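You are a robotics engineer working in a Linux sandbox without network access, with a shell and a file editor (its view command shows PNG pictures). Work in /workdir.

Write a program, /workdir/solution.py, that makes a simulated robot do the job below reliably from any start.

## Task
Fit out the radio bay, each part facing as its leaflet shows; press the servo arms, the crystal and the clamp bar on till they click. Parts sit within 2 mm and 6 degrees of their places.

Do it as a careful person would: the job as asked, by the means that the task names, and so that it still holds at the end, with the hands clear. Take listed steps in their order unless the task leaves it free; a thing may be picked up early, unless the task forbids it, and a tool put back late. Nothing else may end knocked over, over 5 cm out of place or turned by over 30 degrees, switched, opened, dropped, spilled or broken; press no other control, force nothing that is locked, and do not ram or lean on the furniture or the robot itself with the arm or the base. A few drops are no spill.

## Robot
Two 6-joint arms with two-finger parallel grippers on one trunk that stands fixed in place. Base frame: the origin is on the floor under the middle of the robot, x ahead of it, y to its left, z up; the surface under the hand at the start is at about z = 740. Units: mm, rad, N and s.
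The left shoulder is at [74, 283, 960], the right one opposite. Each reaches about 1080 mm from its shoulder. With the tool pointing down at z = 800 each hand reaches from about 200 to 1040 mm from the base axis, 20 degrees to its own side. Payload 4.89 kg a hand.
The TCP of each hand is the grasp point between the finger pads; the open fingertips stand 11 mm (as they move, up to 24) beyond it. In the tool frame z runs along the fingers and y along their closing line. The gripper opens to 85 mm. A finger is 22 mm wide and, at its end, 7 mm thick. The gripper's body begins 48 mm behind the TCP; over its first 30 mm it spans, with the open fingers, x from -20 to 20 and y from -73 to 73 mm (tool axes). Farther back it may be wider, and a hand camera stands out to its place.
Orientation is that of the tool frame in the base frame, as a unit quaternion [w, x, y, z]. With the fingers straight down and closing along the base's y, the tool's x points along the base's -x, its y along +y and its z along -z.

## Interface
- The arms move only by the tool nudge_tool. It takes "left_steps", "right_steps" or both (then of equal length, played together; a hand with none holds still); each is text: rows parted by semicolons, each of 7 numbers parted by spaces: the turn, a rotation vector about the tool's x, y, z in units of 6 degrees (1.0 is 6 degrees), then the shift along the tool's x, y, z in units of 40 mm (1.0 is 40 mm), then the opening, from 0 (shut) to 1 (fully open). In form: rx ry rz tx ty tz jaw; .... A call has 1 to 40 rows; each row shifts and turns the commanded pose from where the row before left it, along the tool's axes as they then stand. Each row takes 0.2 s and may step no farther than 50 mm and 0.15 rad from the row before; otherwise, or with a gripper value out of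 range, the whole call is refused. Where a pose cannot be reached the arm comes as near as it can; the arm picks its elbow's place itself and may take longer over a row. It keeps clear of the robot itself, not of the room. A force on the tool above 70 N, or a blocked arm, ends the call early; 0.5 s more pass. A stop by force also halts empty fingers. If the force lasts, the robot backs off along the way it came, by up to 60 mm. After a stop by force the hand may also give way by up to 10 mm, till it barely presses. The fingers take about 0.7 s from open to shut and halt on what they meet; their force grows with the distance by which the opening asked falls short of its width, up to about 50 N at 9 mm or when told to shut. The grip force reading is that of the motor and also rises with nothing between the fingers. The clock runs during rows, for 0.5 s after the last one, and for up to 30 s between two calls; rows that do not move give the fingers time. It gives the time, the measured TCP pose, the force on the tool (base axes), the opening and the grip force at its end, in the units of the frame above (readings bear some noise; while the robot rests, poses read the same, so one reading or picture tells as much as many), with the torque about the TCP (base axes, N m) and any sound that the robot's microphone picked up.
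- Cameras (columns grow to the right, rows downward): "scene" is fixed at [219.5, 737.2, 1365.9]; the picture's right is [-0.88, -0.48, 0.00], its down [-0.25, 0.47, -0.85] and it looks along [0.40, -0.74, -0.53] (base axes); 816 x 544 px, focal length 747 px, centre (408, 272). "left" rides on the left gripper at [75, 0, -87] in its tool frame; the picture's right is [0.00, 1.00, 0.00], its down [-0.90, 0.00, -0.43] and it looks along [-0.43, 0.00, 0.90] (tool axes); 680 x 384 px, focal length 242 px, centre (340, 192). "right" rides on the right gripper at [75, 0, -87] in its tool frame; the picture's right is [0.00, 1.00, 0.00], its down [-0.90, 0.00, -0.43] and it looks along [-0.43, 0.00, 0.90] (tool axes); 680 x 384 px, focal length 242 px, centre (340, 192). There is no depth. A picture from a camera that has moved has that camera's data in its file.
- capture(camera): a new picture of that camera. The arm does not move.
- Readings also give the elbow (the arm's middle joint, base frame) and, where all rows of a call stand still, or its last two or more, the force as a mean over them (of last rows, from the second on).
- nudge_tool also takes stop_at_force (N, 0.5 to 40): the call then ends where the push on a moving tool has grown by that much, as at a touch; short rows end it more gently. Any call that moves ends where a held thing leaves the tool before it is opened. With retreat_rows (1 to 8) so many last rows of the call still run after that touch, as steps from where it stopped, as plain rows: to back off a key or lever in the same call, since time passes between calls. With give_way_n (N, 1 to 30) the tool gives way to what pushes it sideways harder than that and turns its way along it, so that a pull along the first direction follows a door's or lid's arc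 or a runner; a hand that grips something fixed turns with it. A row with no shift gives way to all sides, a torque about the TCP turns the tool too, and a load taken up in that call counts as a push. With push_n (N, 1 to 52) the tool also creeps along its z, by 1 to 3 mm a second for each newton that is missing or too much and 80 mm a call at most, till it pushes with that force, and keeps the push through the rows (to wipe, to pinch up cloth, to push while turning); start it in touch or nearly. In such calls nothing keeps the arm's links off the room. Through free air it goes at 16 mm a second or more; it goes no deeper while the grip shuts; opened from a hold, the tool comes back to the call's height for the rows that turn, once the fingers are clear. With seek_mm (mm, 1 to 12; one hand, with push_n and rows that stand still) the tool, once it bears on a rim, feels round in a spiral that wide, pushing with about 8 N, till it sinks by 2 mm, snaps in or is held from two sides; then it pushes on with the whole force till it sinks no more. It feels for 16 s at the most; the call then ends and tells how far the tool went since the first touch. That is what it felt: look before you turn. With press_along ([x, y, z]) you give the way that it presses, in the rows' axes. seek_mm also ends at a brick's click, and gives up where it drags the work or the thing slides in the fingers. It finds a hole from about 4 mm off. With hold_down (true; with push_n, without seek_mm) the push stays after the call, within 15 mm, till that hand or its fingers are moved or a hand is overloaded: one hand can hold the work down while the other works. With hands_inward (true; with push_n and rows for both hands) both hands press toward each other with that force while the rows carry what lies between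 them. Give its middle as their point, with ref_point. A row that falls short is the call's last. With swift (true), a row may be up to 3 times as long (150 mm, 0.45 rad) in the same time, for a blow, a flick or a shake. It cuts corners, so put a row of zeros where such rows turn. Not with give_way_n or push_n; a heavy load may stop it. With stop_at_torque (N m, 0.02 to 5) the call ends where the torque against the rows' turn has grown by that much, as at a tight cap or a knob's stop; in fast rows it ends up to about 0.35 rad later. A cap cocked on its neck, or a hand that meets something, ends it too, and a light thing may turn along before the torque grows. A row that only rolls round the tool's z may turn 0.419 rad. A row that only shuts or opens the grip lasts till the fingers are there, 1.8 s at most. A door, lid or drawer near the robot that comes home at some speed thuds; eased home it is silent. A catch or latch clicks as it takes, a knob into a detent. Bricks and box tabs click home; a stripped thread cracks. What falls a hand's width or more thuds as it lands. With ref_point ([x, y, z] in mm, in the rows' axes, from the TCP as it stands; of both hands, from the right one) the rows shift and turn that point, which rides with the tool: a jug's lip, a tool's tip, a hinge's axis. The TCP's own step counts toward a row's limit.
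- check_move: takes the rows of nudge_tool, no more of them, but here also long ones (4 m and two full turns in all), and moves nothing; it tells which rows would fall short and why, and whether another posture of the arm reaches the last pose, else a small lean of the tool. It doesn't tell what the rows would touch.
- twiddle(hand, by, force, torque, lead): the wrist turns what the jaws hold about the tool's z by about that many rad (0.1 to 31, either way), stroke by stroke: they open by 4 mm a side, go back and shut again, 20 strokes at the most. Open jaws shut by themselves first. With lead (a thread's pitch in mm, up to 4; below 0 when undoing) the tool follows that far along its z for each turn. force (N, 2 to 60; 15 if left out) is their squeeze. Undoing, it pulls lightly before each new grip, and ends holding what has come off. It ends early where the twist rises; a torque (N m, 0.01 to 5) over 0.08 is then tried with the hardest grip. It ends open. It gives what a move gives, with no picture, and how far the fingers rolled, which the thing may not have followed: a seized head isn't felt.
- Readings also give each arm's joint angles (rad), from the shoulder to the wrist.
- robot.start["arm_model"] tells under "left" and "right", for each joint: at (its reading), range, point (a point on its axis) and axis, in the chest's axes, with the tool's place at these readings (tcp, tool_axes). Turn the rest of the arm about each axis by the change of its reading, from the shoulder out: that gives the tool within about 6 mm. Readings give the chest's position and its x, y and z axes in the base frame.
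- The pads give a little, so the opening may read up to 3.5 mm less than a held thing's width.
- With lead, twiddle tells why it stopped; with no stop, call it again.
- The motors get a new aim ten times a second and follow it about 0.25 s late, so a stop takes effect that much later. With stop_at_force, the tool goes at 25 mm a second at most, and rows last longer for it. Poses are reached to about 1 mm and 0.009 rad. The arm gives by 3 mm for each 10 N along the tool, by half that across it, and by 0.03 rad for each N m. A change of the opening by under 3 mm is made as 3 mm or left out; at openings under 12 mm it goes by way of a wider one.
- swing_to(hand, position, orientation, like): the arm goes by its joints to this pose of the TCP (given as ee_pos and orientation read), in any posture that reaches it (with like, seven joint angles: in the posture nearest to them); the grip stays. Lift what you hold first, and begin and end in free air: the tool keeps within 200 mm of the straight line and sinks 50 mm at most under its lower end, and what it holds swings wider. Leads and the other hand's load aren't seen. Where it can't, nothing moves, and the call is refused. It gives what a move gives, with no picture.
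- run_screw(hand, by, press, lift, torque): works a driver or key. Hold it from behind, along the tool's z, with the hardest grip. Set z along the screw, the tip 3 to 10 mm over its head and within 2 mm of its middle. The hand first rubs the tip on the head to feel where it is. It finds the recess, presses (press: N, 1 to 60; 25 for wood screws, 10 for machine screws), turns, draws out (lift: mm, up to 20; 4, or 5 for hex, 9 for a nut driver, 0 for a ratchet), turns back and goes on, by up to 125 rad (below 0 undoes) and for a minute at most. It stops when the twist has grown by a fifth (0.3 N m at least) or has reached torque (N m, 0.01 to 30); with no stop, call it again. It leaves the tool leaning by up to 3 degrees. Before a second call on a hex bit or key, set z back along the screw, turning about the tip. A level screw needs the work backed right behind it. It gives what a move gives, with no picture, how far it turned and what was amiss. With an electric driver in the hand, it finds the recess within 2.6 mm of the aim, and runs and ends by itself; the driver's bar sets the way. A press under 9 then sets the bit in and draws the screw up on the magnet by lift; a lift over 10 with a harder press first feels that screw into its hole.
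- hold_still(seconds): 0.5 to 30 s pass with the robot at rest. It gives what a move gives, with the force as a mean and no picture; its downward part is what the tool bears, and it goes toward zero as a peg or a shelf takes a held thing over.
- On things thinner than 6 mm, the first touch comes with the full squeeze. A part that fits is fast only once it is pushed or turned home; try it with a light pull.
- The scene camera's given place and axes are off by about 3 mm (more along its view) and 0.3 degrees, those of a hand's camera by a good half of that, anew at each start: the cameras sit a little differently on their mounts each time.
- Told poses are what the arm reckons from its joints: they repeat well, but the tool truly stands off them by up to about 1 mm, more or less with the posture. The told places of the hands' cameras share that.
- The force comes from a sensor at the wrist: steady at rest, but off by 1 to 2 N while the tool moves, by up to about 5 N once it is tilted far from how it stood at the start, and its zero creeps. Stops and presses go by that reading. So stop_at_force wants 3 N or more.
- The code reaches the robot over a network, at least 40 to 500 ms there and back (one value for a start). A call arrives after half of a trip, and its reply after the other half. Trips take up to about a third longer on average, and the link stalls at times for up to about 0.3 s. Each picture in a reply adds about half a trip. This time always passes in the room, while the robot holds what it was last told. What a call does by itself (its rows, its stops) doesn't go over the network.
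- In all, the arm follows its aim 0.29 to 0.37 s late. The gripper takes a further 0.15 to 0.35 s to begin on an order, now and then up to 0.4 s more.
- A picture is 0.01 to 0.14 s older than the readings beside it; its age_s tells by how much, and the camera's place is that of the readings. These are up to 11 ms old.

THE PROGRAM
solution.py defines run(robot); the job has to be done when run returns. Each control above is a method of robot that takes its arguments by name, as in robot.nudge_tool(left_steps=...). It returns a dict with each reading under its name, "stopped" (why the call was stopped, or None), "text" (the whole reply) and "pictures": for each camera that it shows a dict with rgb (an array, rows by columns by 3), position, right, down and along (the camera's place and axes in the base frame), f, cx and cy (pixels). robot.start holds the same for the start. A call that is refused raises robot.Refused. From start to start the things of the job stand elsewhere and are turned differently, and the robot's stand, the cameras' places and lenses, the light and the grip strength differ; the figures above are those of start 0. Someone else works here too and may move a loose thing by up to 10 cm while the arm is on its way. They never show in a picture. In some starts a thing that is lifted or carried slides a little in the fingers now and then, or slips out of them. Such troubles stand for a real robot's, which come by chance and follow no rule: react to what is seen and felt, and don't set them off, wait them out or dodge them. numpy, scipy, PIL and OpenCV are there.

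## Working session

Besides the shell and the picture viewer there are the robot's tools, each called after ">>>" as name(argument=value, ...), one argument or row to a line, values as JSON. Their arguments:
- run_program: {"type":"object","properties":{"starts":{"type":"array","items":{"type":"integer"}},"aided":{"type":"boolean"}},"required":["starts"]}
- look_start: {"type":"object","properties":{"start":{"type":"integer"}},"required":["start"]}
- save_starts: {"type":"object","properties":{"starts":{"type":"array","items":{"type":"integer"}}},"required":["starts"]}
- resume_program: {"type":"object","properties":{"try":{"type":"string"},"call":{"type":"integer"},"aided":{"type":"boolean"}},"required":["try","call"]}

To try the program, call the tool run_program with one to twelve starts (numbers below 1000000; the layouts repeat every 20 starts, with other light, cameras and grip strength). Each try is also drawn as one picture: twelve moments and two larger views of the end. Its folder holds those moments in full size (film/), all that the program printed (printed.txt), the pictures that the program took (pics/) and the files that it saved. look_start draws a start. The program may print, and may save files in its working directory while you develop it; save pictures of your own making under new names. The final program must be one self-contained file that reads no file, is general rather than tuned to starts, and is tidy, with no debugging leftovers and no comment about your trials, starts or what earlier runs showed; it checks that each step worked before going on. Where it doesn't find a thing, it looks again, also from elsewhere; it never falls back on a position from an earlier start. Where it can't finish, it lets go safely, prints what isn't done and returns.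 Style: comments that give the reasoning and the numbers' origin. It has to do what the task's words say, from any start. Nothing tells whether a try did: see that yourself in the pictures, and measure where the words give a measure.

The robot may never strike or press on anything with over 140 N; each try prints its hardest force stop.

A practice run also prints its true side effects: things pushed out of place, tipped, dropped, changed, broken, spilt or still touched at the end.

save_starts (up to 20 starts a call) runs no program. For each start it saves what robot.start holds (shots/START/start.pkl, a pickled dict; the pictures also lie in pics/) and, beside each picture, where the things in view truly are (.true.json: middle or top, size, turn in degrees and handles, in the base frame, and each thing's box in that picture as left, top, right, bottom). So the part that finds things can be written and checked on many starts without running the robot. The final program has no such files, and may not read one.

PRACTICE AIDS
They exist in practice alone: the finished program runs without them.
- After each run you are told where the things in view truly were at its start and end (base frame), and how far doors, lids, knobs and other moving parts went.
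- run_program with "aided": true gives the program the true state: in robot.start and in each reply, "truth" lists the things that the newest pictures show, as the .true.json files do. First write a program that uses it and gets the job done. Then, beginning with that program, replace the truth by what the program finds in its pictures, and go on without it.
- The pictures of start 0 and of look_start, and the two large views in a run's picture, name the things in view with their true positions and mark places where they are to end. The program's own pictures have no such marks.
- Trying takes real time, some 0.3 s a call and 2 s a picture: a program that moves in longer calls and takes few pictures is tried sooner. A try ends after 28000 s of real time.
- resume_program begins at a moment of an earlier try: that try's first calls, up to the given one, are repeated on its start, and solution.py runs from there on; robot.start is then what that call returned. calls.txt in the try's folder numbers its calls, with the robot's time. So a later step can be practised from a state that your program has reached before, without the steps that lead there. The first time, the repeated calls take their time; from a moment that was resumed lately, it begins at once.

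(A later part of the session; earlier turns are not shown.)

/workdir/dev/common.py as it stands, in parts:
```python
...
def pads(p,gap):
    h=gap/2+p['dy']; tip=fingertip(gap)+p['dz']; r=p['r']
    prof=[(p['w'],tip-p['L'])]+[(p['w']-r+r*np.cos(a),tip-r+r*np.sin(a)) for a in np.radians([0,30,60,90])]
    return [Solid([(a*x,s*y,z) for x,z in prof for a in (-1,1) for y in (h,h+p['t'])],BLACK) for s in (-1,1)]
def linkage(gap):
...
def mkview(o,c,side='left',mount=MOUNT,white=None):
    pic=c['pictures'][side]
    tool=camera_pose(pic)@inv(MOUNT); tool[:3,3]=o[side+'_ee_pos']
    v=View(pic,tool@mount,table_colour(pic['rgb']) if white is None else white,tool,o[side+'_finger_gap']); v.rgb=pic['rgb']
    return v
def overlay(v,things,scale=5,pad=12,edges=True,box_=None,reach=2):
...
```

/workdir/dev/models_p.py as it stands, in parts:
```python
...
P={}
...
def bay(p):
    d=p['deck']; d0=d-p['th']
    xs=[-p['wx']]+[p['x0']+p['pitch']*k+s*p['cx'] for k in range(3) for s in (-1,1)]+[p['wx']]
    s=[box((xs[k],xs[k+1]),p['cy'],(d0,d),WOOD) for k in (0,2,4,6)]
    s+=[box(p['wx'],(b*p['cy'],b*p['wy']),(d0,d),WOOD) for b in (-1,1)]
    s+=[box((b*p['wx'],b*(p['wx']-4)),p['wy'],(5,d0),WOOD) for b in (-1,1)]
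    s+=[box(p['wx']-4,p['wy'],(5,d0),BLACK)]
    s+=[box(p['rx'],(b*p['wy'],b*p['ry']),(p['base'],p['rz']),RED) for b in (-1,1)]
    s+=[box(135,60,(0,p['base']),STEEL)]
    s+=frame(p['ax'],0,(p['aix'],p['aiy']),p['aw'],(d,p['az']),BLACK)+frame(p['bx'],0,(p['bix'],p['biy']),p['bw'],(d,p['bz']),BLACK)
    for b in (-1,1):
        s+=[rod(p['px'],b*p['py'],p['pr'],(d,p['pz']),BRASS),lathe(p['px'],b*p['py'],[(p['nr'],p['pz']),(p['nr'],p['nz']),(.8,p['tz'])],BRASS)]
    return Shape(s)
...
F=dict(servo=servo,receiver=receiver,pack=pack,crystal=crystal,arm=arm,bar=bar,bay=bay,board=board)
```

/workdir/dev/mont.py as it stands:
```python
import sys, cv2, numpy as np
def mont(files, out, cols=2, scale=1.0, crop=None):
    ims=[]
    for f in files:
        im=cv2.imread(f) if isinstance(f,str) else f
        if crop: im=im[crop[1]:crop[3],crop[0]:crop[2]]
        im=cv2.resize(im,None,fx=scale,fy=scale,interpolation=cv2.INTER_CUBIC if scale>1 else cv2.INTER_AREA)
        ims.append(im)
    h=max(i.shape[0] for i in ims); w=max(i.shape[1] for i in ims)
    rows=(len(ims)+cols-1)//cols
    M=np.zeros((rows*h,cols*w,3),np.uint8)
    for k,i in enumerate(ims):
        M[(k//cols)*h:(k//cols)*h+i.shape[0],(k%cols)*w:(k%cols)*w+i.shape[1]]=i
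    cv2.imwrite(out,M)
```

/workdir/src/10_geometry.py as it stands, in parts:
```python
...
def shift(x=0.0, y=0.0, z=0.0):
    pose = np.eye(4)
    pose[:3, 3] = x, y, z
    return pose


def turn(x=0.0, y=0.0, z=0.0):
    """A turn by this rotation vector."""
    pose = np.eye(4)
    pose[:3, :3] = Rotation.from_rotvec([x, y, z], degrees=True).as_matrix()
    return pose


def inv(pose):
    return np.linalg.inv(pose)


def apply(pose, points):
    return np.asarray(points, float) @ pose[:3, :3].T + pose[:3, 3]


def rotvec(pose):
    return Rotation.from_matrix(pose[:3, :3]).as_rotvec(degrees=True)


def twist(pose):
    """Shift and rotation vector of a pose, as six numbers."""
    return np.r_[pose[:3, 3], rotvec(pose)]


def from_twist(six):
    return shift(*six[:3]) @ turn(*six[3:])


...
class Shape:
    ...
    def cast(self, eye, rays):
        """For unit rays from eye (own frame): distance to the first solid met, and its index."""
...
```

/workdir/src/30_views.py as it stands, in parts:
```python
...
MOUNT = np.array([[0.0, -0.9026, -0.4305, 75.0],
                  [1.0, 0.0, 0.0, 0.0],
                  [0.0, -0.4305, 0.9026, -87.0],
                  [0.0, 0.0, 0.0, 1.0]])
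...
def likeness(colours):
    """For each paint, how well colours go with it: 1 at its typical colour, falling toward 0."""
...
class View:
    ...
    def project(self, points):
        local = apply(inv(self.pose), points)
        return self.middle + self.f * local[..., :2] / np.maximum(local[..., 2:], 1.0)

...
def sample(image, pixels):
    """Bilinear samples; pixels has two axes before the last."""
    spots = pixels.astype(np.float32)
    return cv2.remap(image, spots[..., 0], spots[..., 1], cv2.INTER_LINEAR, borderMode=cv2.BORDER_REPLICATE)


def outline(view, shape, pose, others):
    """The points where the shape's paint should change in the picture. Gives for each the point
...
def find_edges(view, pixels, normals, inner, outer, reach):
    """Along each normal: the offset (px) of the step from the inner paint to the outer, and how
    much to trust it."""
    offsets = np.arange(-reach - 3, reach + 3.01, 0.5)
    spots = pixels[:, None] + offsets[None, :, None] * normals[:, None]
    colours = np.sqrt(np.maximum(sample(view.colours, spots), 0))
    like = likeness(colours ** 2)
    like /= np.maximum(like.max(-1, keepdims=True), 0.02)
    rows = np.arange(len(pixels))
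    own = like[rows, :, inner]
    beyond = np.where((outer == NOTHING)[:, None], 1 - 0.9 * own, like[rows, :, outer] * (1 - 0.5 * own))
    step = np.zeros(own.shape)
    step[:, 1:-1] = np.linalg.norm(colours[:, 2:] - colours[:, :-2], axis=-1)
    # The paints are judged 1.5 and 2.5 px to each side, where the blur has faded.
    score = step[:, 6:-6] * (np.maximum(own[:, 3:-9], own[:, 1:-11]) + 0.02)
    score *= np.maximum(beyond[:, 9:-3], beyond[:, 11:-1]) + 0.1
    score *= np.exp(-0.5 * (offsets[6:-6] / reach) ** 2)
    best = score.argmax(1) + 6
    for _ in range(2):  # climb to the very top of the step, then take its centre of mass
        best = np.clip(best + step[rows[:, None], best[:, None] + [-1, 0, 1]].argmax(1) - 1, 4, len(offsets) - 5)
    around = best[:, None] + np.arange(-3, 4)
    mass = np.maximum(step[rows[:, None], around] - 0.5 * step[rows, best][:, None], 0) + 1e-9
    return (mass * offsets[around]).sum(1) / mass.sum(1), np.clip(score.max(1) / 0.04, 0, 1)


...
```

View /workdir/dev/m1.png

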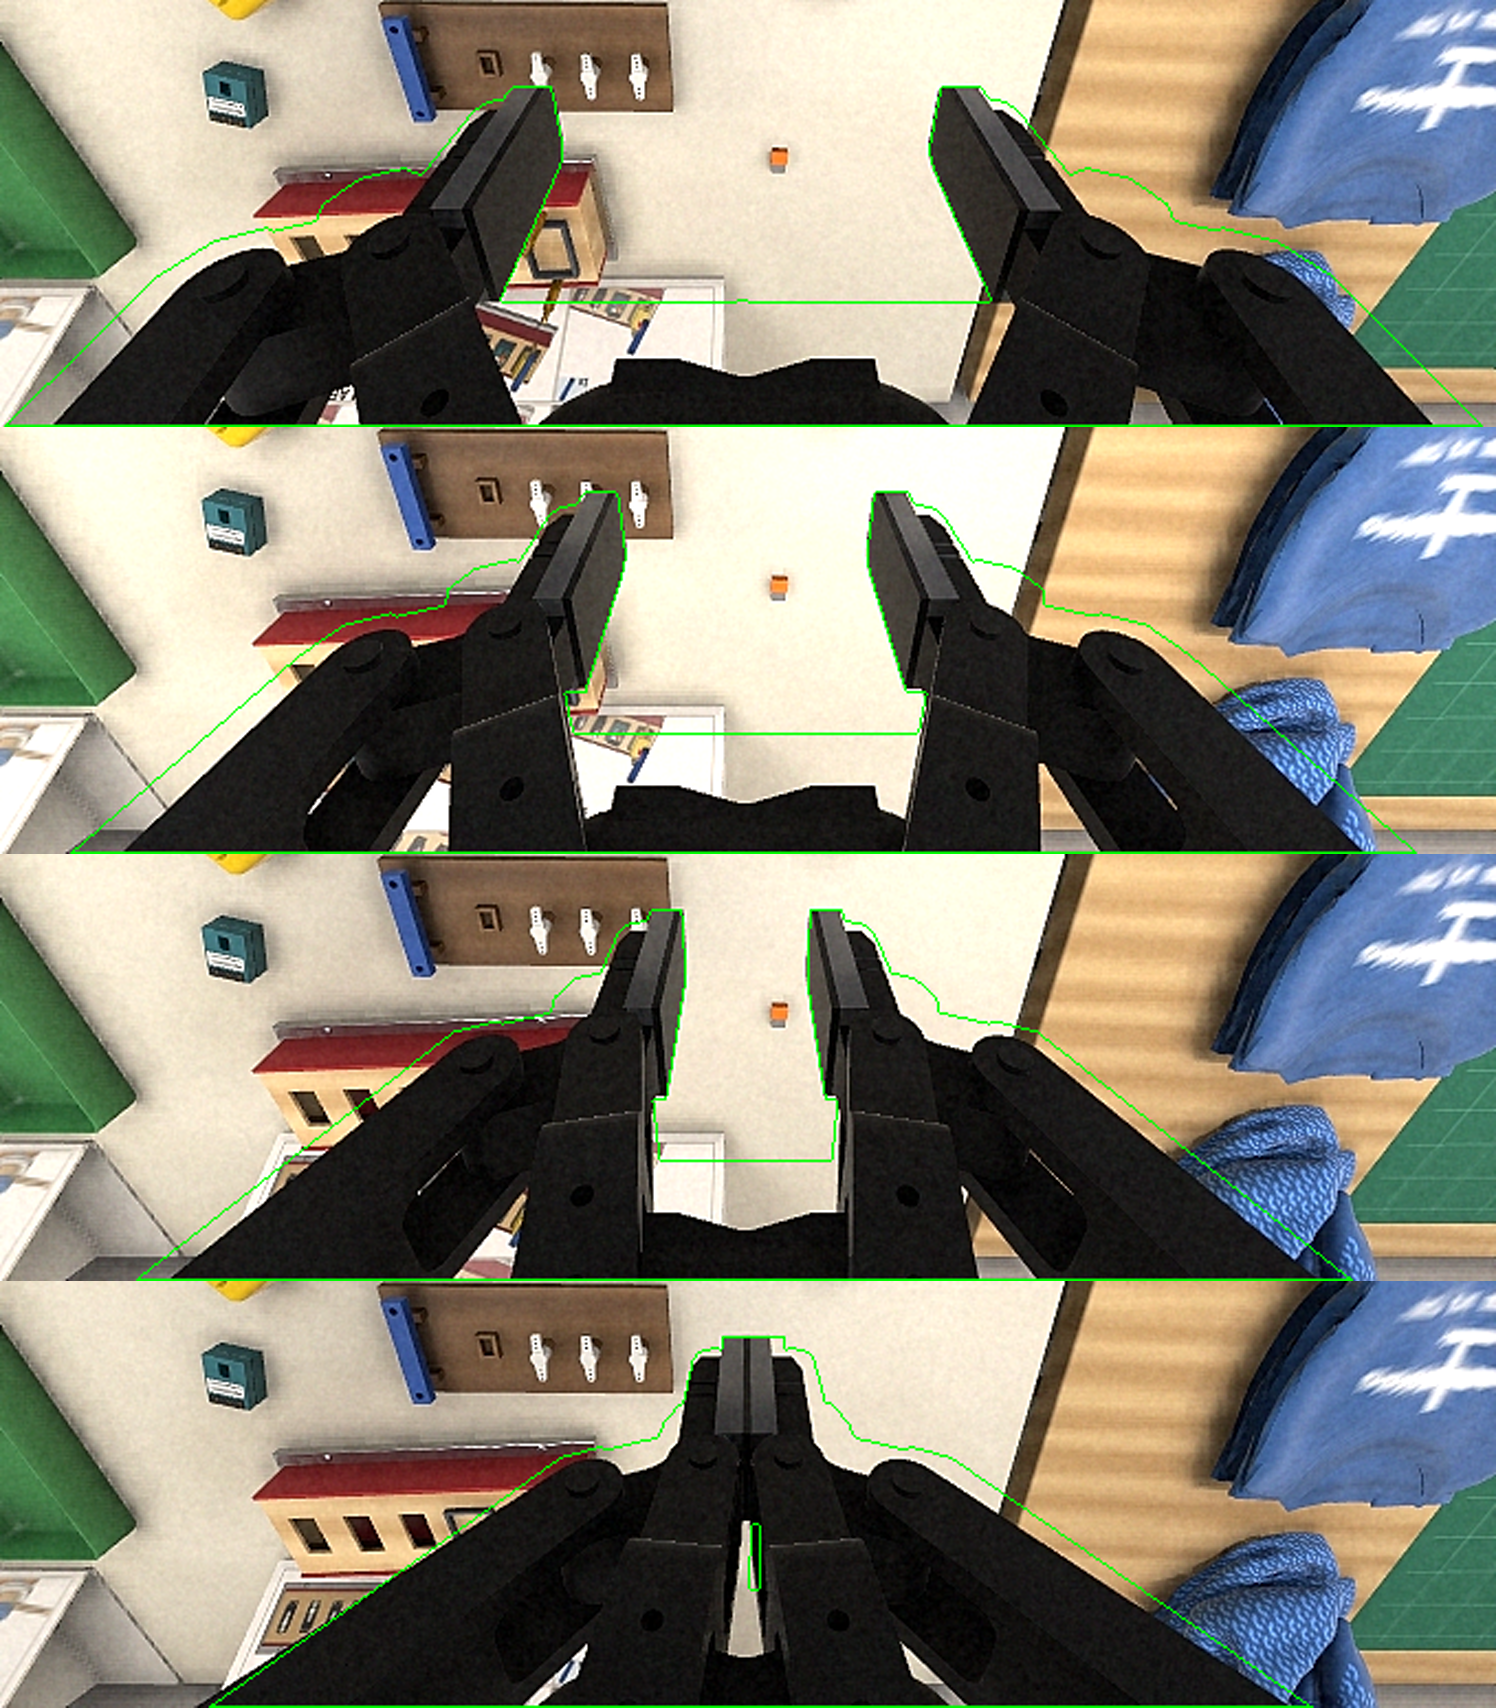

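View /workdir/dev/m2.png

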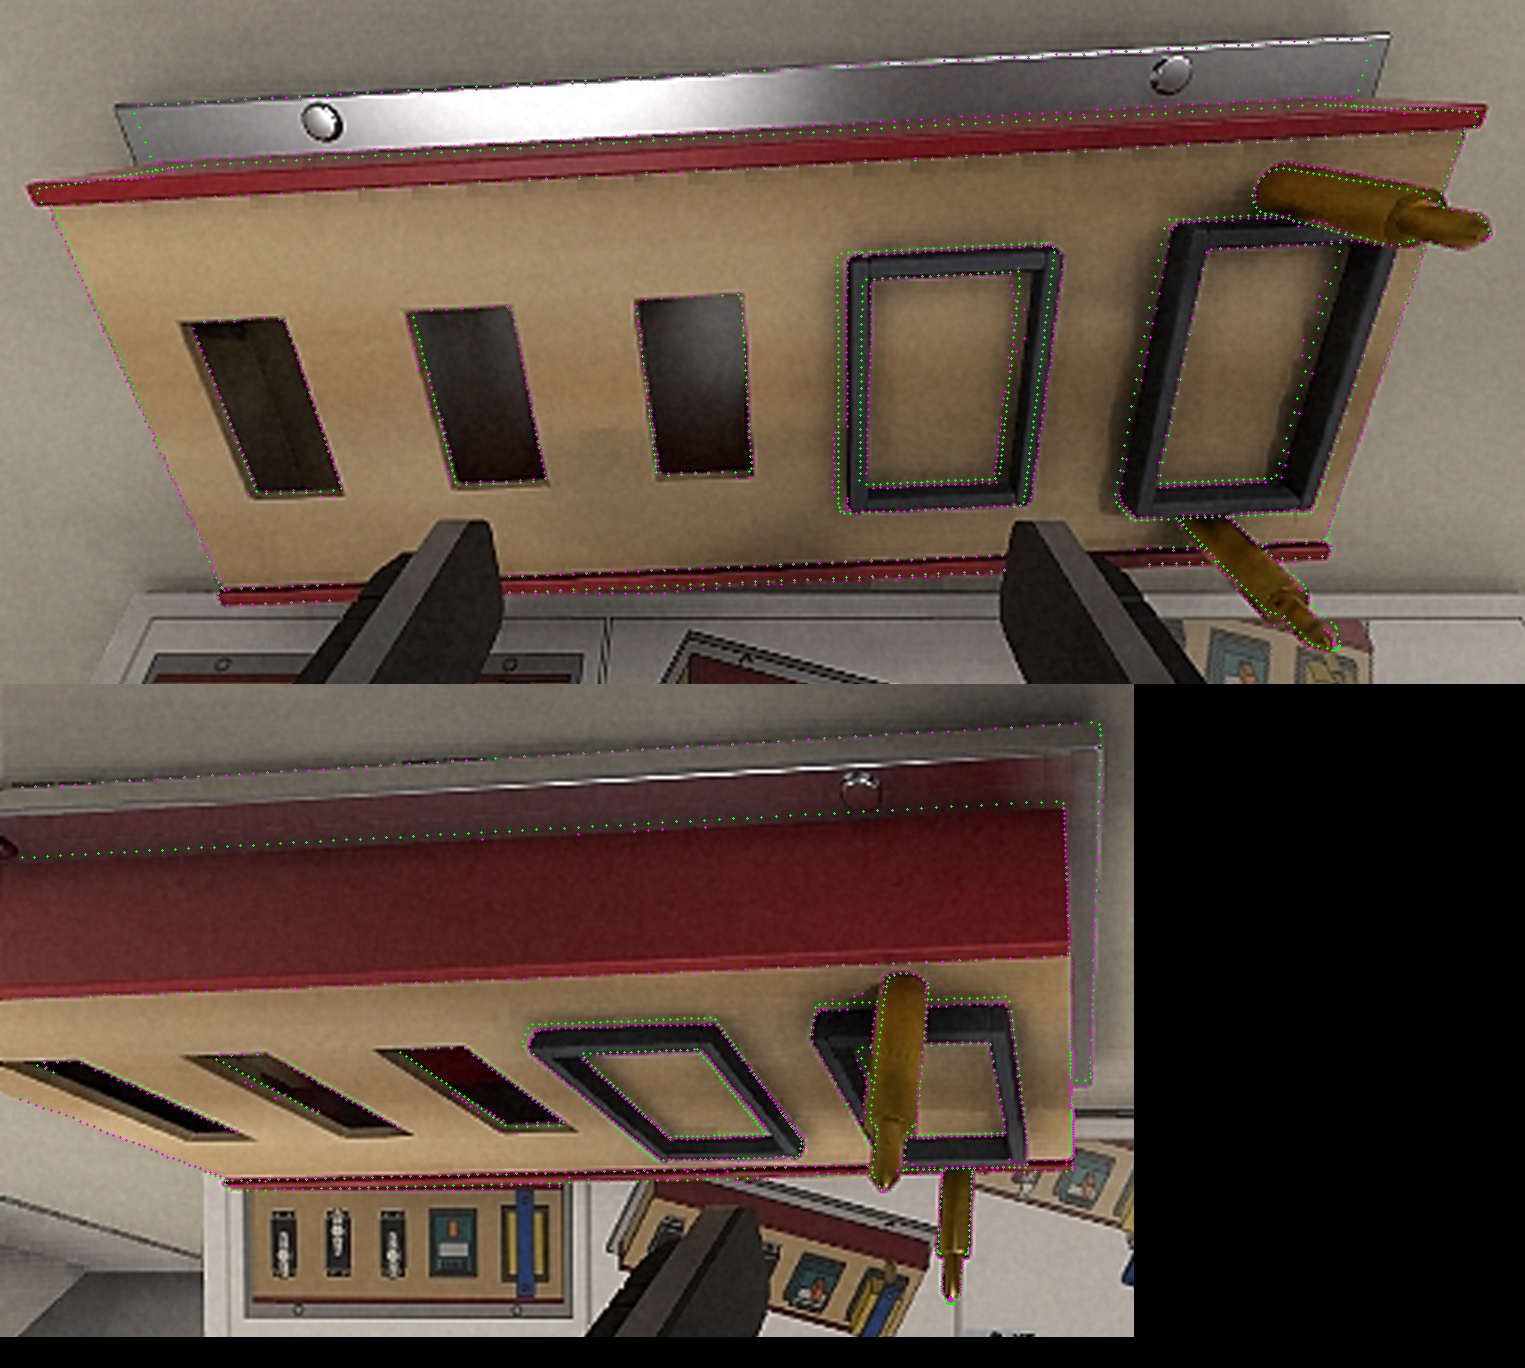

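```bash
cd /workdir/dev; sed -i 's/s+=\[box(135,60,(0,p\[.base.\]),STEEL)\]/s+=[box(138,61,(0,p["base"]),VEIL)]/' models_p.py; cat > dimfit.py <<'E'
from common import *
import json,os
log=pickle.load(open('/workdir/runs/005_start2/log.pkl','rb'))
if os.path.exists('dims.json'):
    for k,v in json.load(open('dims.json')).items(): P[k].update({a:b for a,b in v.items() if a in P[k]})
else: P['bay'].update(ax=-37.5,deck=41,rx=128,wx=127)
OBJ={'bay':('bay',shift(695,-6,740)@turn(z=-87)),'standard servo':('servo',shift(434,195,740)@turn(z=-119)),'radio receiver':('receiver',shift(566,-142,740)@turn(z=-107)),
 'receiver pack':('pack',shift(469,-85,740)@turn(z=-146)),'receiver crystal':('crystal',shift(635,277,743.5)@turn(z=-2)@turn(y=-90)@shift(z=-11.5)),
 'clamp bar':('bar',shift(535,7,758)@turn(z=-90)),'servo arm':('arm',shift(536,172,759.7)@turn(z=-90)),'board':('board',shift(536,90,740)@turn(z=-90))}
poses={k:v[1] for k,v in OBJ.items()}
FIX={'bay':['x0','base'],'board':[]}
mount=MOUNT.copy(); white=np.array([165,158,143.])
views=[(n,mkview(o,c,white=white)) for n,o,c in log]
dv=[np.zeros(6) for _ in views]
idx={}; N=0
def alloc(k,n):
    global N; idx[k]=np.arange(N,N+n); N+=n
alloc('mount',6); alloc('lens',4)
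for k in OBJ: alloc(k,6)
for k in P: alloc(('d',k),len(P[k]))
for i in range(len(views)): alloc(i,6)
tot=np.zeros(N); sig=np.ones(N)
sig[idx['mount']]=[2,2,2,.3,.3,.3]; sig[idx['lens']]=[.02,.01,.5,1e-4]
for k in OBJ: sig[idx[k]]=[3,3,.15,.01,.01,2] if k not in('clamp bar','servo arm') else [3,3,1,.2,.2,2]
for k in P: sig[idx[('d',k)]]=[1e-4 if a in FIX.get(k,[]) else 1.5 for a in P[k]]
for i in range(len(views)): sig[idx[i]]=[.25,.25,.25,.04,.04,.04]
def build(kind,p,gap): return Shape(pads(p,gap)+linkage(gap)) if kind=='pad' else F[kind](p)
for it,reach in enumerate((5,4,3,2,2,2)):
    H=np.diag(sig**-2.); g=-tot/sig**2; stats={}
    cache={}
    for i,(n,v) in enumerate(views):
        v.pose=v.tool@from_twist(dv[i])@mount
        jobs=[]
        if n=='jaw':
            if v.gap>15: jobs=[('pad',None,v.tool@from_twist(dv[i]))]
        else: jobs=[(OBJ[n][0],n,poses[n])]
        for kind,name,T in jobs:
            key=(kind,v.gap if kind=='pad' else 0)
            if key not in cache:
                cache[key]=(build(kind,P[kind],v.gap),[build(kind,{**P[kind],a:P[kind][a]+.02},v.gap) for a in P[kind]])
            sh,alts=cache[key]
            if kind=='pad': v.fingers=[]
            others=[(F['arm'](P['arm']),poses['servo arm']@shift(35*k)) for k in range(3)]+[(F['bar'](P['bar']),poses['clamp bar'])] if kind=='board' else []
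            pts,px,nr,a,b=outline(v,sh,T,others)
            if not len(pts): continue
            miss,w=find_edges(v,px,nr,a,b,reach)
            lookup={tuple(e[:3].round(5)):j for j,e in enumerate(sh.edges)}
            owner=v.cast(px-nr,[(sh,T)])[2]
            W=apply(T,pts); G=np.column_stack([((v.project(W+.01*e)-px)*nr).sum(1)*100 for e in np.eye(3)])
            J=np.zeros((len(pts),N))
            def tw(Tf,sign): # twist in the frame Tf
                R=Tf[:3,:3]; return sign*np.hstack([G@R,np.cross(W-Tf[:3,3],G)@R*np.pi/180])
            J[:,idx['mount']]=tw(v.pose,-1)
            if name: J[:,idx[name]]=tw(shift(*T[:3,3]),1); J[:,idx[i]]=tw(v.tool,-1)
            r=(px-v.middle)/v.f
            cin=sample(v.colours,(px-2.5*nr)[None])[0].mean(1); cout=sample(v.colours,(px+2.5*nr)[None])[0].mean(1)
            J[:,idx['lens']]=np.column_stack([(r*nr).sum(1)*(r*r).sum(1)*v.f,(r*nr).sum(1)*v.f,(cin-cout)/(cin+cout),nr[:,0]])
            miss=miss-J[:,idx['lens']]@tot[idx['lens']]
            Gl=G@T[:3,:3]
            for c,alt in enumerate(alts):
                for s in np.unique(owner):
                    m=owner==s
                    J[m,idx[('d',kind)][c]]=((Gl[m]@alt.solids[s].corners.T).max(1)-(Gl[m]@sh.solids[s].corners.T).max(1))/.02
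            ww=w/(1+(miss/max(.5,reach/3.))**2)**2*2
            nz=np.flatnonzero(np.abs(J).sum(0)); Jn=J[:,nz]
            H[np.ix_(nz,nz)]+=Jn.T*ww@Jn; g[nz]+=Jn.T@(ww*miss)
            stats.setdefault(kind,[]).append(np.abs(miss[w>.3]))
    d=np.linalg.solve(H,g); tot+=d
    mount=mount@from_twist(d[idx['mount']])
    for k in OBJ:
        T=poses[k]; poses[k]=shift(*(T[:3,3]+d[idx[k]][:3]))@turn(*d[idx[k]][3:])@shift(*-T[:3,3])@T
    for k in P:
        for a,x in zip(P[k],d[idx[('d',k)]]): P[k][a]+=x
    for i in range(len(views)): dv[i]+=d[idx[i]]
    print(it,{k:round(float(np.median(np.concatenate(s))),2) for k,s in stats.items()},'lens',tot[idx['lens']].round(4).tolist(),'mount',mount[:3,3],rotvec(inv(MOUNT)@mount))
sd=np.sqrt(np.diag(np.linalg.inv(H)))
for k in P: print(k,' '.join('%s=%.2f(%.2f)'%(a,x,s) for (a,x),s in zip(P[k].items(),sd[idx[('d',k)]])))
for k in OBJ: print(k,twist(poses[k]),twist(poses[k])-twist(OBJ[k][1]))
print('view corr rms',np.std(dv,axis=0))
json.dump(P,open('dims.json','w')); pickle.dump((mount,poses,dv),open('fit005.pkl','wb'))
ims=[]
for name in ('standard servo','radio receiver','receiver pack','receiver crystal','servo arm'):
    vs=[v for n,v in views if n==name]
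    for j in (0,3,4): ims.append(overlay(vs[j],[(F[OBJ[name][0]](P[OBJ[name][0]]),poses[name])],4,6))
mont(ims,'m1.png',3)
E
time python3 dimfit.py
```

```text
0 {'pad': 0.87, 'bay': 0.88, 'servo': 0.76, 'receiver': 0.86, 'pack': 1.07, 'crystal': 0.89, 'bar': 0.88, 'arm': 0.79, 'board': 1.02} lens [-0.0006, -0.003, 0.4606, 0.0] mount [ 75.71  -0.09 -87.79] [-0.08  0.18 -0.11]
1 {'pad': 0.15, 'bay': 0.31, 'servo': 0.21, 'receiver': 0.29, 'pack': 0.23, 'crystal': 0.22, 'bar': 0.17, 'arm': 0.23, 'board': 0.12} lens [-0.0012, -0.0036, 0.6278, 0.0] mount [ 75.81  -0.05 -87.87] [-0.09  0.18 -0.11]
2 {'pad': 0.14, 'bay': 0.26, 'servo': 0.18, 'receiver': 0.23, 'pack': 0.2, 'crystal': 0.2, 'bar': 0.14, 'arm': 0.21, 'board': 0.11} lens [-0.0014, -0.0036, 0.6737, 0.0] mount [ 75.8   -0.04 -87.83] [-0.1   0.17 -0.12]
3 {'pad': 0.14, 'bay': 0.24, 'servo': 0.18, 'receiver': 0.2, 'pack': 0.19, 'crystal': 0.19, 'bar': 0.14, 'arm': 0.19, 'board': 0.12} lens [-0.0015, -0.0032, 0.6892, 0.0] mount [ 75.77  -0.01 -87.7 ] [-0.1   0.16 -0.12]
4 {'pad': 0.14, 'bay': 0.24, 'servo': 0.17, 'receiver': 0.19, 'pack': 0.18, 'crystal': 0.19, 'bar': 0.14, 'arm': 0.19, 'board': 0.12} lens [-0.0015, -0.003, 0.6992, 0.0] mount [ 75.78   0.01 -87.69] [-0.11  0.15 -0.12]
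5 {'pad': 0.14, 'bay': 0.24, 'servo': 0.16, 'receiver': 0.18, 'pack': 0.18, 'crystal': 0.18, 'bar': 0.14, 'arm': 0.19, 'board': 0.12} lens [-0.0014, -0.0028, 0.7054, 0.0] mount [ 75.8    0.02 -87.71] [-0.11  0.15 -0.12]
servo hx=10.10(0.04) hy=20.08(0.05) top=37.27(0.13) r=1.66(0.13) fx=8.91(0.05) fy=26.94(0.05) f0=25.12(0.15) f1=28.01(0.10) sy=10.04(0.04) dr=7.50(0.04) d1=40.25(0.13) sr=2.67(0.04) s1=45.12(0.15) rx=5.04(0.03) ry=24.00(0.05) rr=1.74(0.02) ly=15.97(0.06) l0=4.89(0.15) l1=20.70(0.14)
receiver hx=14.93(0.05) hy=23.09(0.05) top=18.45(0.09) r=1.33(0.12) lx=12.46(0.04) l0=-1.37(0.04) l1=10.53(0.05) px=11.91(0.06) p0=13.03(0.05) p1=21.27(0.08) ph=19.69(0.12) sx=3.83(0.06) s0=-18.56(0.08) s1=-5.66(0.16)
pack hx=14.07(0.04) hy=25.67(0.05) top=28.80(0.16) r=5.82(0.12)
crystal ax=2.98(0.10) ay=5.78(0.07) m=10.13(0.10) hx=3.55(0.07) hy=6.60(0.04) top=22.80(0.09)
arm r=5.73(0.05) top=9.43(0.22) w0=3.69(0.10) w1=2.57(0.10) L=18.84(0.07) z0=5.64(0.19) z1=9.26(0.16) hr=0.75(0.01) h0=9.55(0.03) h1=16.57(0.04)
bar hx=6.85(0.03) hy=43.10(0.07) top=7.77(0.08) y=35.66(0.07) r=3.15(0.03)
bay deck=42.39(0.12) th=1.14(0.06) wx=127.60(0.09) wy=43.87(0.03) x0=13.00(0.00) pitch=44.68(0.04) cx=10.82(0.02) cy=20.86(0.03) rx=128.09(0.10) ry=48.13(0.04) rz=43.66(0.13) base=5.00(0.00) ax=-37.62(0.04) aix=15.71(0.02) aiy=23.73(0.02) aw=3.75(0.02) az=47.33(0.12) bx=-96.97(0.07) bix=15.28(0.03) biy=26.77(0.03) bw=3.62(0.03) bz=49.39(0.13) px=-96.86(0.07) py=35.63(0.03) pr=4.46(0.01) pz=71.66(0.14) nr=2.53(0.03) nz=80.46(0.10) tz=82.89(0.12)
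board hx=102.66(0.13) hy=46.07(0.06) top=7.70(0.11) x0=-82.50(1.50) y0=0.00(1.50) pr=4.50(1.50)
pad w=10.77(0.11) t=6.93(0.12) L=37.65(0.17) r=3.93(0.43) dz=-0.24(0.21) dy=-0.02(0.04)
bay [694.89  -5.56 739.9   -0.03  -0.03 -86.94] [-0.11  0.44 -0.1  -0.03 -0.03  0.06]
standard servo [ 433.99  195.21  739.98   -0.     -0.   -118.52] [-0.01  0.21 -0.02 -0.   -0.    0.48]
radio receiver [ 565.37 -141.69  739.9     0.     -0.   -106.64] [-0.63  0.31 -0.1   0.   -0.    0.36]
receiver pack [ 468.9   -84.89  740.01   -0.     -0.   -146.12] [-0.1   0.11  0.01 -0.   -0.   -0.12]
receiver crystal [645.99 276.17 743.51  -1.26 -89.99  -1.26] [-0.5  -0.43  0.01  0.31 -0.    0.31]
clamp bar [534.95   7.36 758.11  -0.05  -0.09 -90.36] [-0.05  0.36  0.11 -0.05 -0.09 -0.36]
servo arm [535.94 172.2  759.94  -0.     0.07 -90.31] [-0.06  0.2   0.24 -0.    0.07 -0.31]
board [535.44  89.77 740.09  -0.    -0.   -90.29] [-0.56 -0.23  0.09 -0.   -0.   -0.29]
view corr rms [0.13 0.14 0.15 0.02 0.01 0.01]
real	0m48.646s
user	0m57.819s
sys	0m0.691s
```

View /workdir/dev/m1.png

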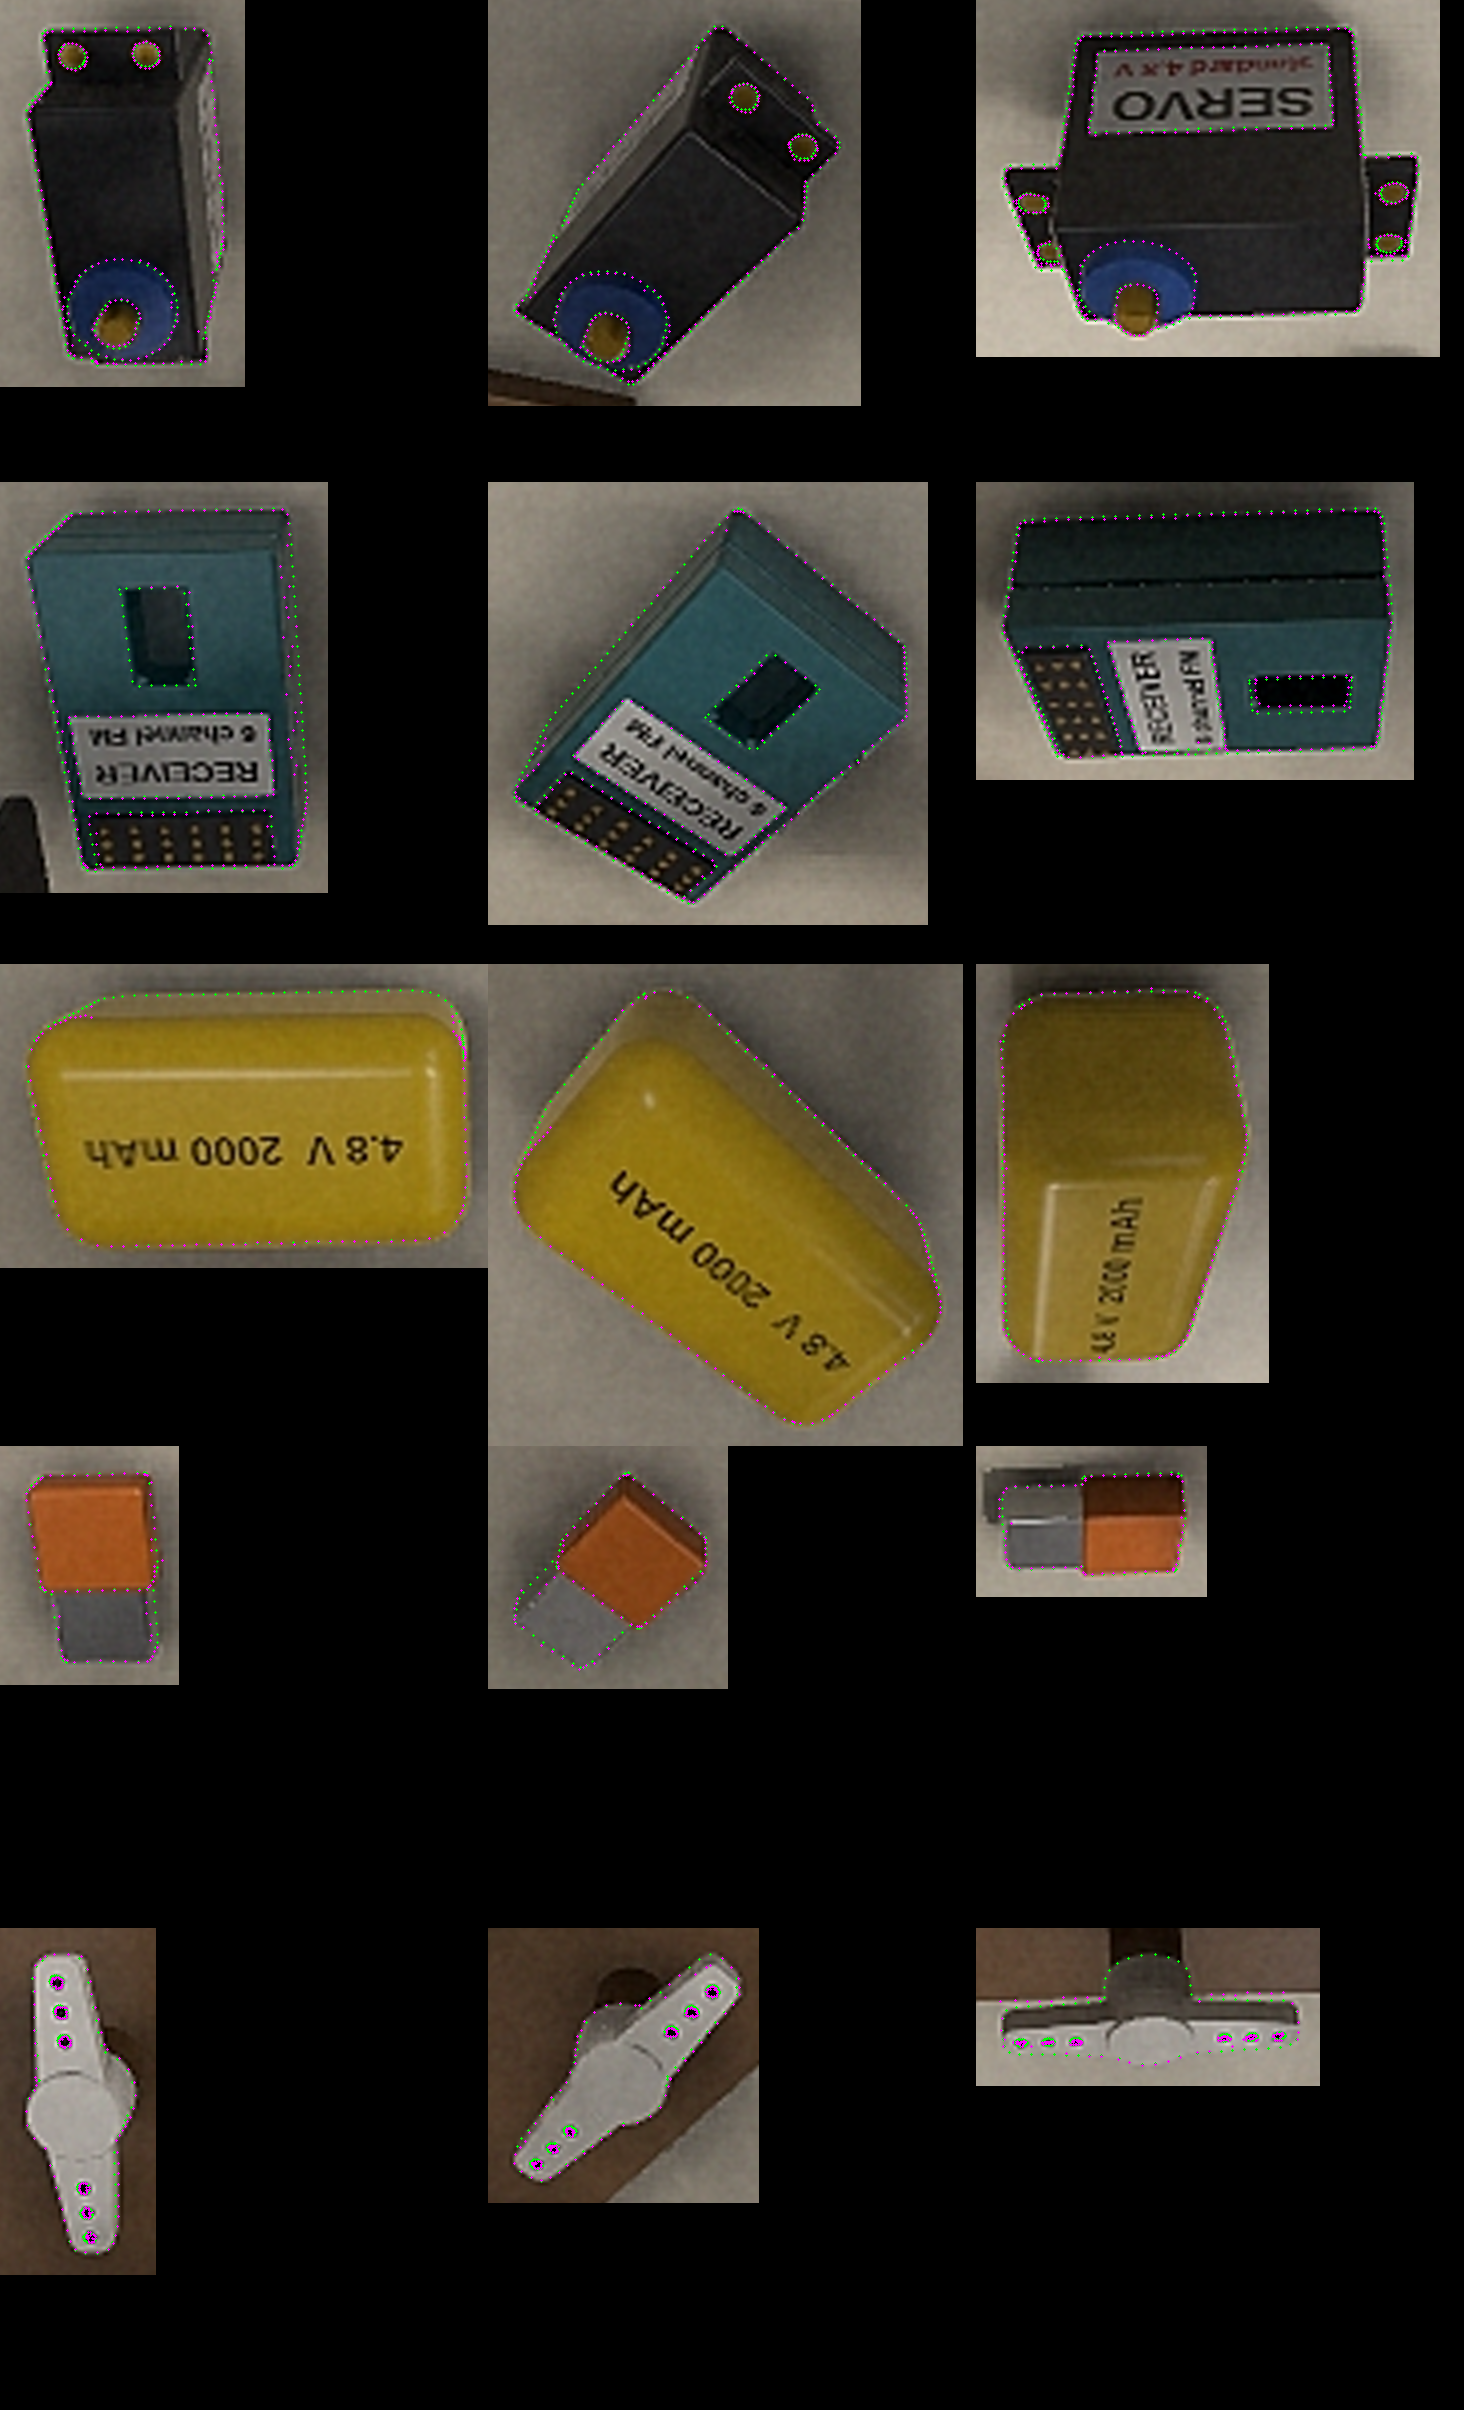

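```bash
cd /workdir/dev; python3 - <<'E'
s=open('../src/30_views.py').read()
s=s.replace("colours = np.sqrt(np.maximum(sample(view.colours, spots), 0))\n    like = likeness(colours ** 2)","colours = sample(view.colours, spots)\n    like = likeness(colours)")
open('../src/30_views.py','w').write(s)
s=open('dimfit.py').read()
s=s.replace("['x0','base']","['base']").replace("[.02,.01,.5,1e-4]","[1e-5,.01,.5,1e-4]").replace("(5,4,3,2,2,2)","(3,2,2,2)")
s=s.replace("mont(ims,'m1.png',3)","""vs=[v for n,v in views if n=='bay']
ims=[overlay(vs[j],[(bay(P['bay']),poses['bay'])],3.5,6) for j in (11,14)]
mont(ims,'m1.png',1)""")
open('dimfit.py','w').write(s)
E
time python3 dimfit.py
```

```text
0 {'pad': 0.74, 'bay': 0.7, 'servo': 0.54, 'receiver': 0.99, 'pack': 0.64, 'crystal': 0.65, 'bar': 0.83, 'arm': 0.53, 'board': 0.97} lens [-0.0, -0.0036, 0.2382, -0.0] mount [ 75.37   0.11 -87.08] [-0.07  0.08 -0.1 ]
1 {'pad': 0.16, 'bay': 0.26, 'servo': 0.2, 'receiver': 0.28, 'pack': 0.21, 'crystal': 0.22, 'bar': 0.17, 'arm': 0.19, 'board': 0.14} lens [-0.0, -0.0024, 0.341, -0.0] mount [ 75.55   0.12 -87.34] [-0.09  0.1  -0.12]
2 {'pad': 0.13, 'bay': 0.21, 'servo': 0.16, 'receiver': 0.22, 'pack': 0.17, 'crystal': 0.18, 'bar': 0.14, 'arm': 0.15, 'board': 0.11} lens [-0.0, -0.0012, 0.3951, -0.0] mount [ 75.67   0.12 -87.55] [-0.1   0.1  -0.12]
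3 {'pad': 0.12, 'bay': 0.2, 'servo': 0.16, 'receiver': 0.2, 'pack': 0.17, 'crystal': 0.17, 'bar': 0.14, 'arm': 0.15, 'board': 0.11} lens [-0.0, -0.0007, 0.4321, 0.0] mount [ 75.71   0.12 -87.65] [-0.1   0.1  -0.12]
servo hx=10.07(0.04) hy=20.04(0.05) top=37.27(0.13) r=1.73(0.13) fx=8.88(0.05) fy=26.86(0.05) f0=25.13(0.15) f1=27.98(0.10) sy=10.04(0.04) dr=7.47(0.04) d1=40.14(0.12) sr=2.77(0.04) s1=44.96(0.15) rx=5.03(0.03) ry=23.90(0.04) rr=1.72(0.02) ly=15.95(0.06) l0=4.98(0.15) l1=20.66(0.13)
receiver hx=14.93(0.05) hy=23.04(0.05) top=18.43(0.09) r=1.40(0.12) lx=12.44(0.04) l0=-1.35(0.05) l1=10.50(0.05) px=11.96(0.06) p0=13.00(0.06) p1=22.00(0.10) ph=19.20(0.14) sx=3.91(0.06) s0=-18.54(0.08) s1=-5.27(0.14)
pack hx=14.17(0.04) hy=25.75(0.05) top=29.02(0.15) r=6.01(0.12)
crystal ax=2.95(0.10) ay=5.78(0.07) m=10.19(0.09) hx=3.56(0.07) hy=6.61(0.04) top=22.83(0.09)
arm r=5.72(0.05) top=9.41(0.22) w0=3.64(0.10) w1=2.55(0.10) L=18.80(0.07) z0=5.52(0.18) z1=9.23(0.16) hr=0.80(0.01) h0=9.52(0.03) h1=16.53(0.04)
bar hx=6.81(0.03) hy=42.99(0.07) top=7.74(0.08) y=35.56(0.07) r=3.16(0.03)
bay deck=42.33(0.12) th=0.30(0.04) wx=127.18(0.09) wy=43.74(0.03) x0=11.93(0.03) pitch=44.93(0.03) cx=10.75(0.02) cy=20.75(0.03) rx=127.76(0.10) ry=47.98(0.04) rz=43.79(0.12) base=5.00(0.00) ax=-38.01(0.04) aix=15.68(0.02) aiy=23.67(0.03) aw=3.69(0.02) az=47.48(0.12) bx=-97.12(0.07) bix=15.21(0.03) biy=26.68(0.03) bw=3.60(0.03) bz=49.38(0.12) px=-97.02(0.07) py=35.51(0.03) pr=4.50(0.01) pz=71.57(0.14) nr=2.57(0.03) nz=80.39(0.10) tz=82.83(0.11)
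board hx=102.48(0.14) hy=45.96(0.06) top=7.64(0.11) x0=-82.50(1.50) y0=0.00(1.50) pr=4.50(1.50)
pad w=10.90(0.10) t=6.77(0.10) L=37.65(0.16) r=4.52(0.39) dz=0.03(0.20) dy=-0.04(0.03)
bay [694.92  -6.02 739.86   0.     0.01 -86.94] [-0.08 -0.02 -0.14  0.    0.01  0.06]
standard servo [ 434.    195.29  740.02   -0.     -0.   -118.52] [-0.    0.29  0.02 -0.   -0.    0.48]
radio receiver [ 565.38 -141.63  739.91    0.     -0.   -106.64] [-0.62  0.37 -0.09  0.   -0.    0.36]
receiver pack [ 468.88  -84.73  739.99   -0.     -0.   -146.17] [-0.12  0.27 -0.01 -0.   -0.   -0.17]
receiver crystal [646.05 276.25 743.52  -1.3  -89.99  -1.3 ] [-0.44 -0.34  0.02  0.27 -0.    0.27]
clamp bar [534.95   7.44 758.13  -0.05  -0.08 -90.35] [-0.05  0.44  0.13 -0.05 -0.08 -0.35]
servo arm [535.97 172.26 759.93  -0.01   0.05 -90.32] [-0.03  0.26  0.23 -0.01  0.05 -0.32]
board [535.47  89.7  740.06  -0.    -0.   -90.31] [-0.53 -0.3   0.06 -0.   -0.   -0.31]
view corr rms [0.1  0.1  0.12 0.01 0.01 0.01]
real	0m32.172s
user	0m38.041s
sys	0m0.531s
```

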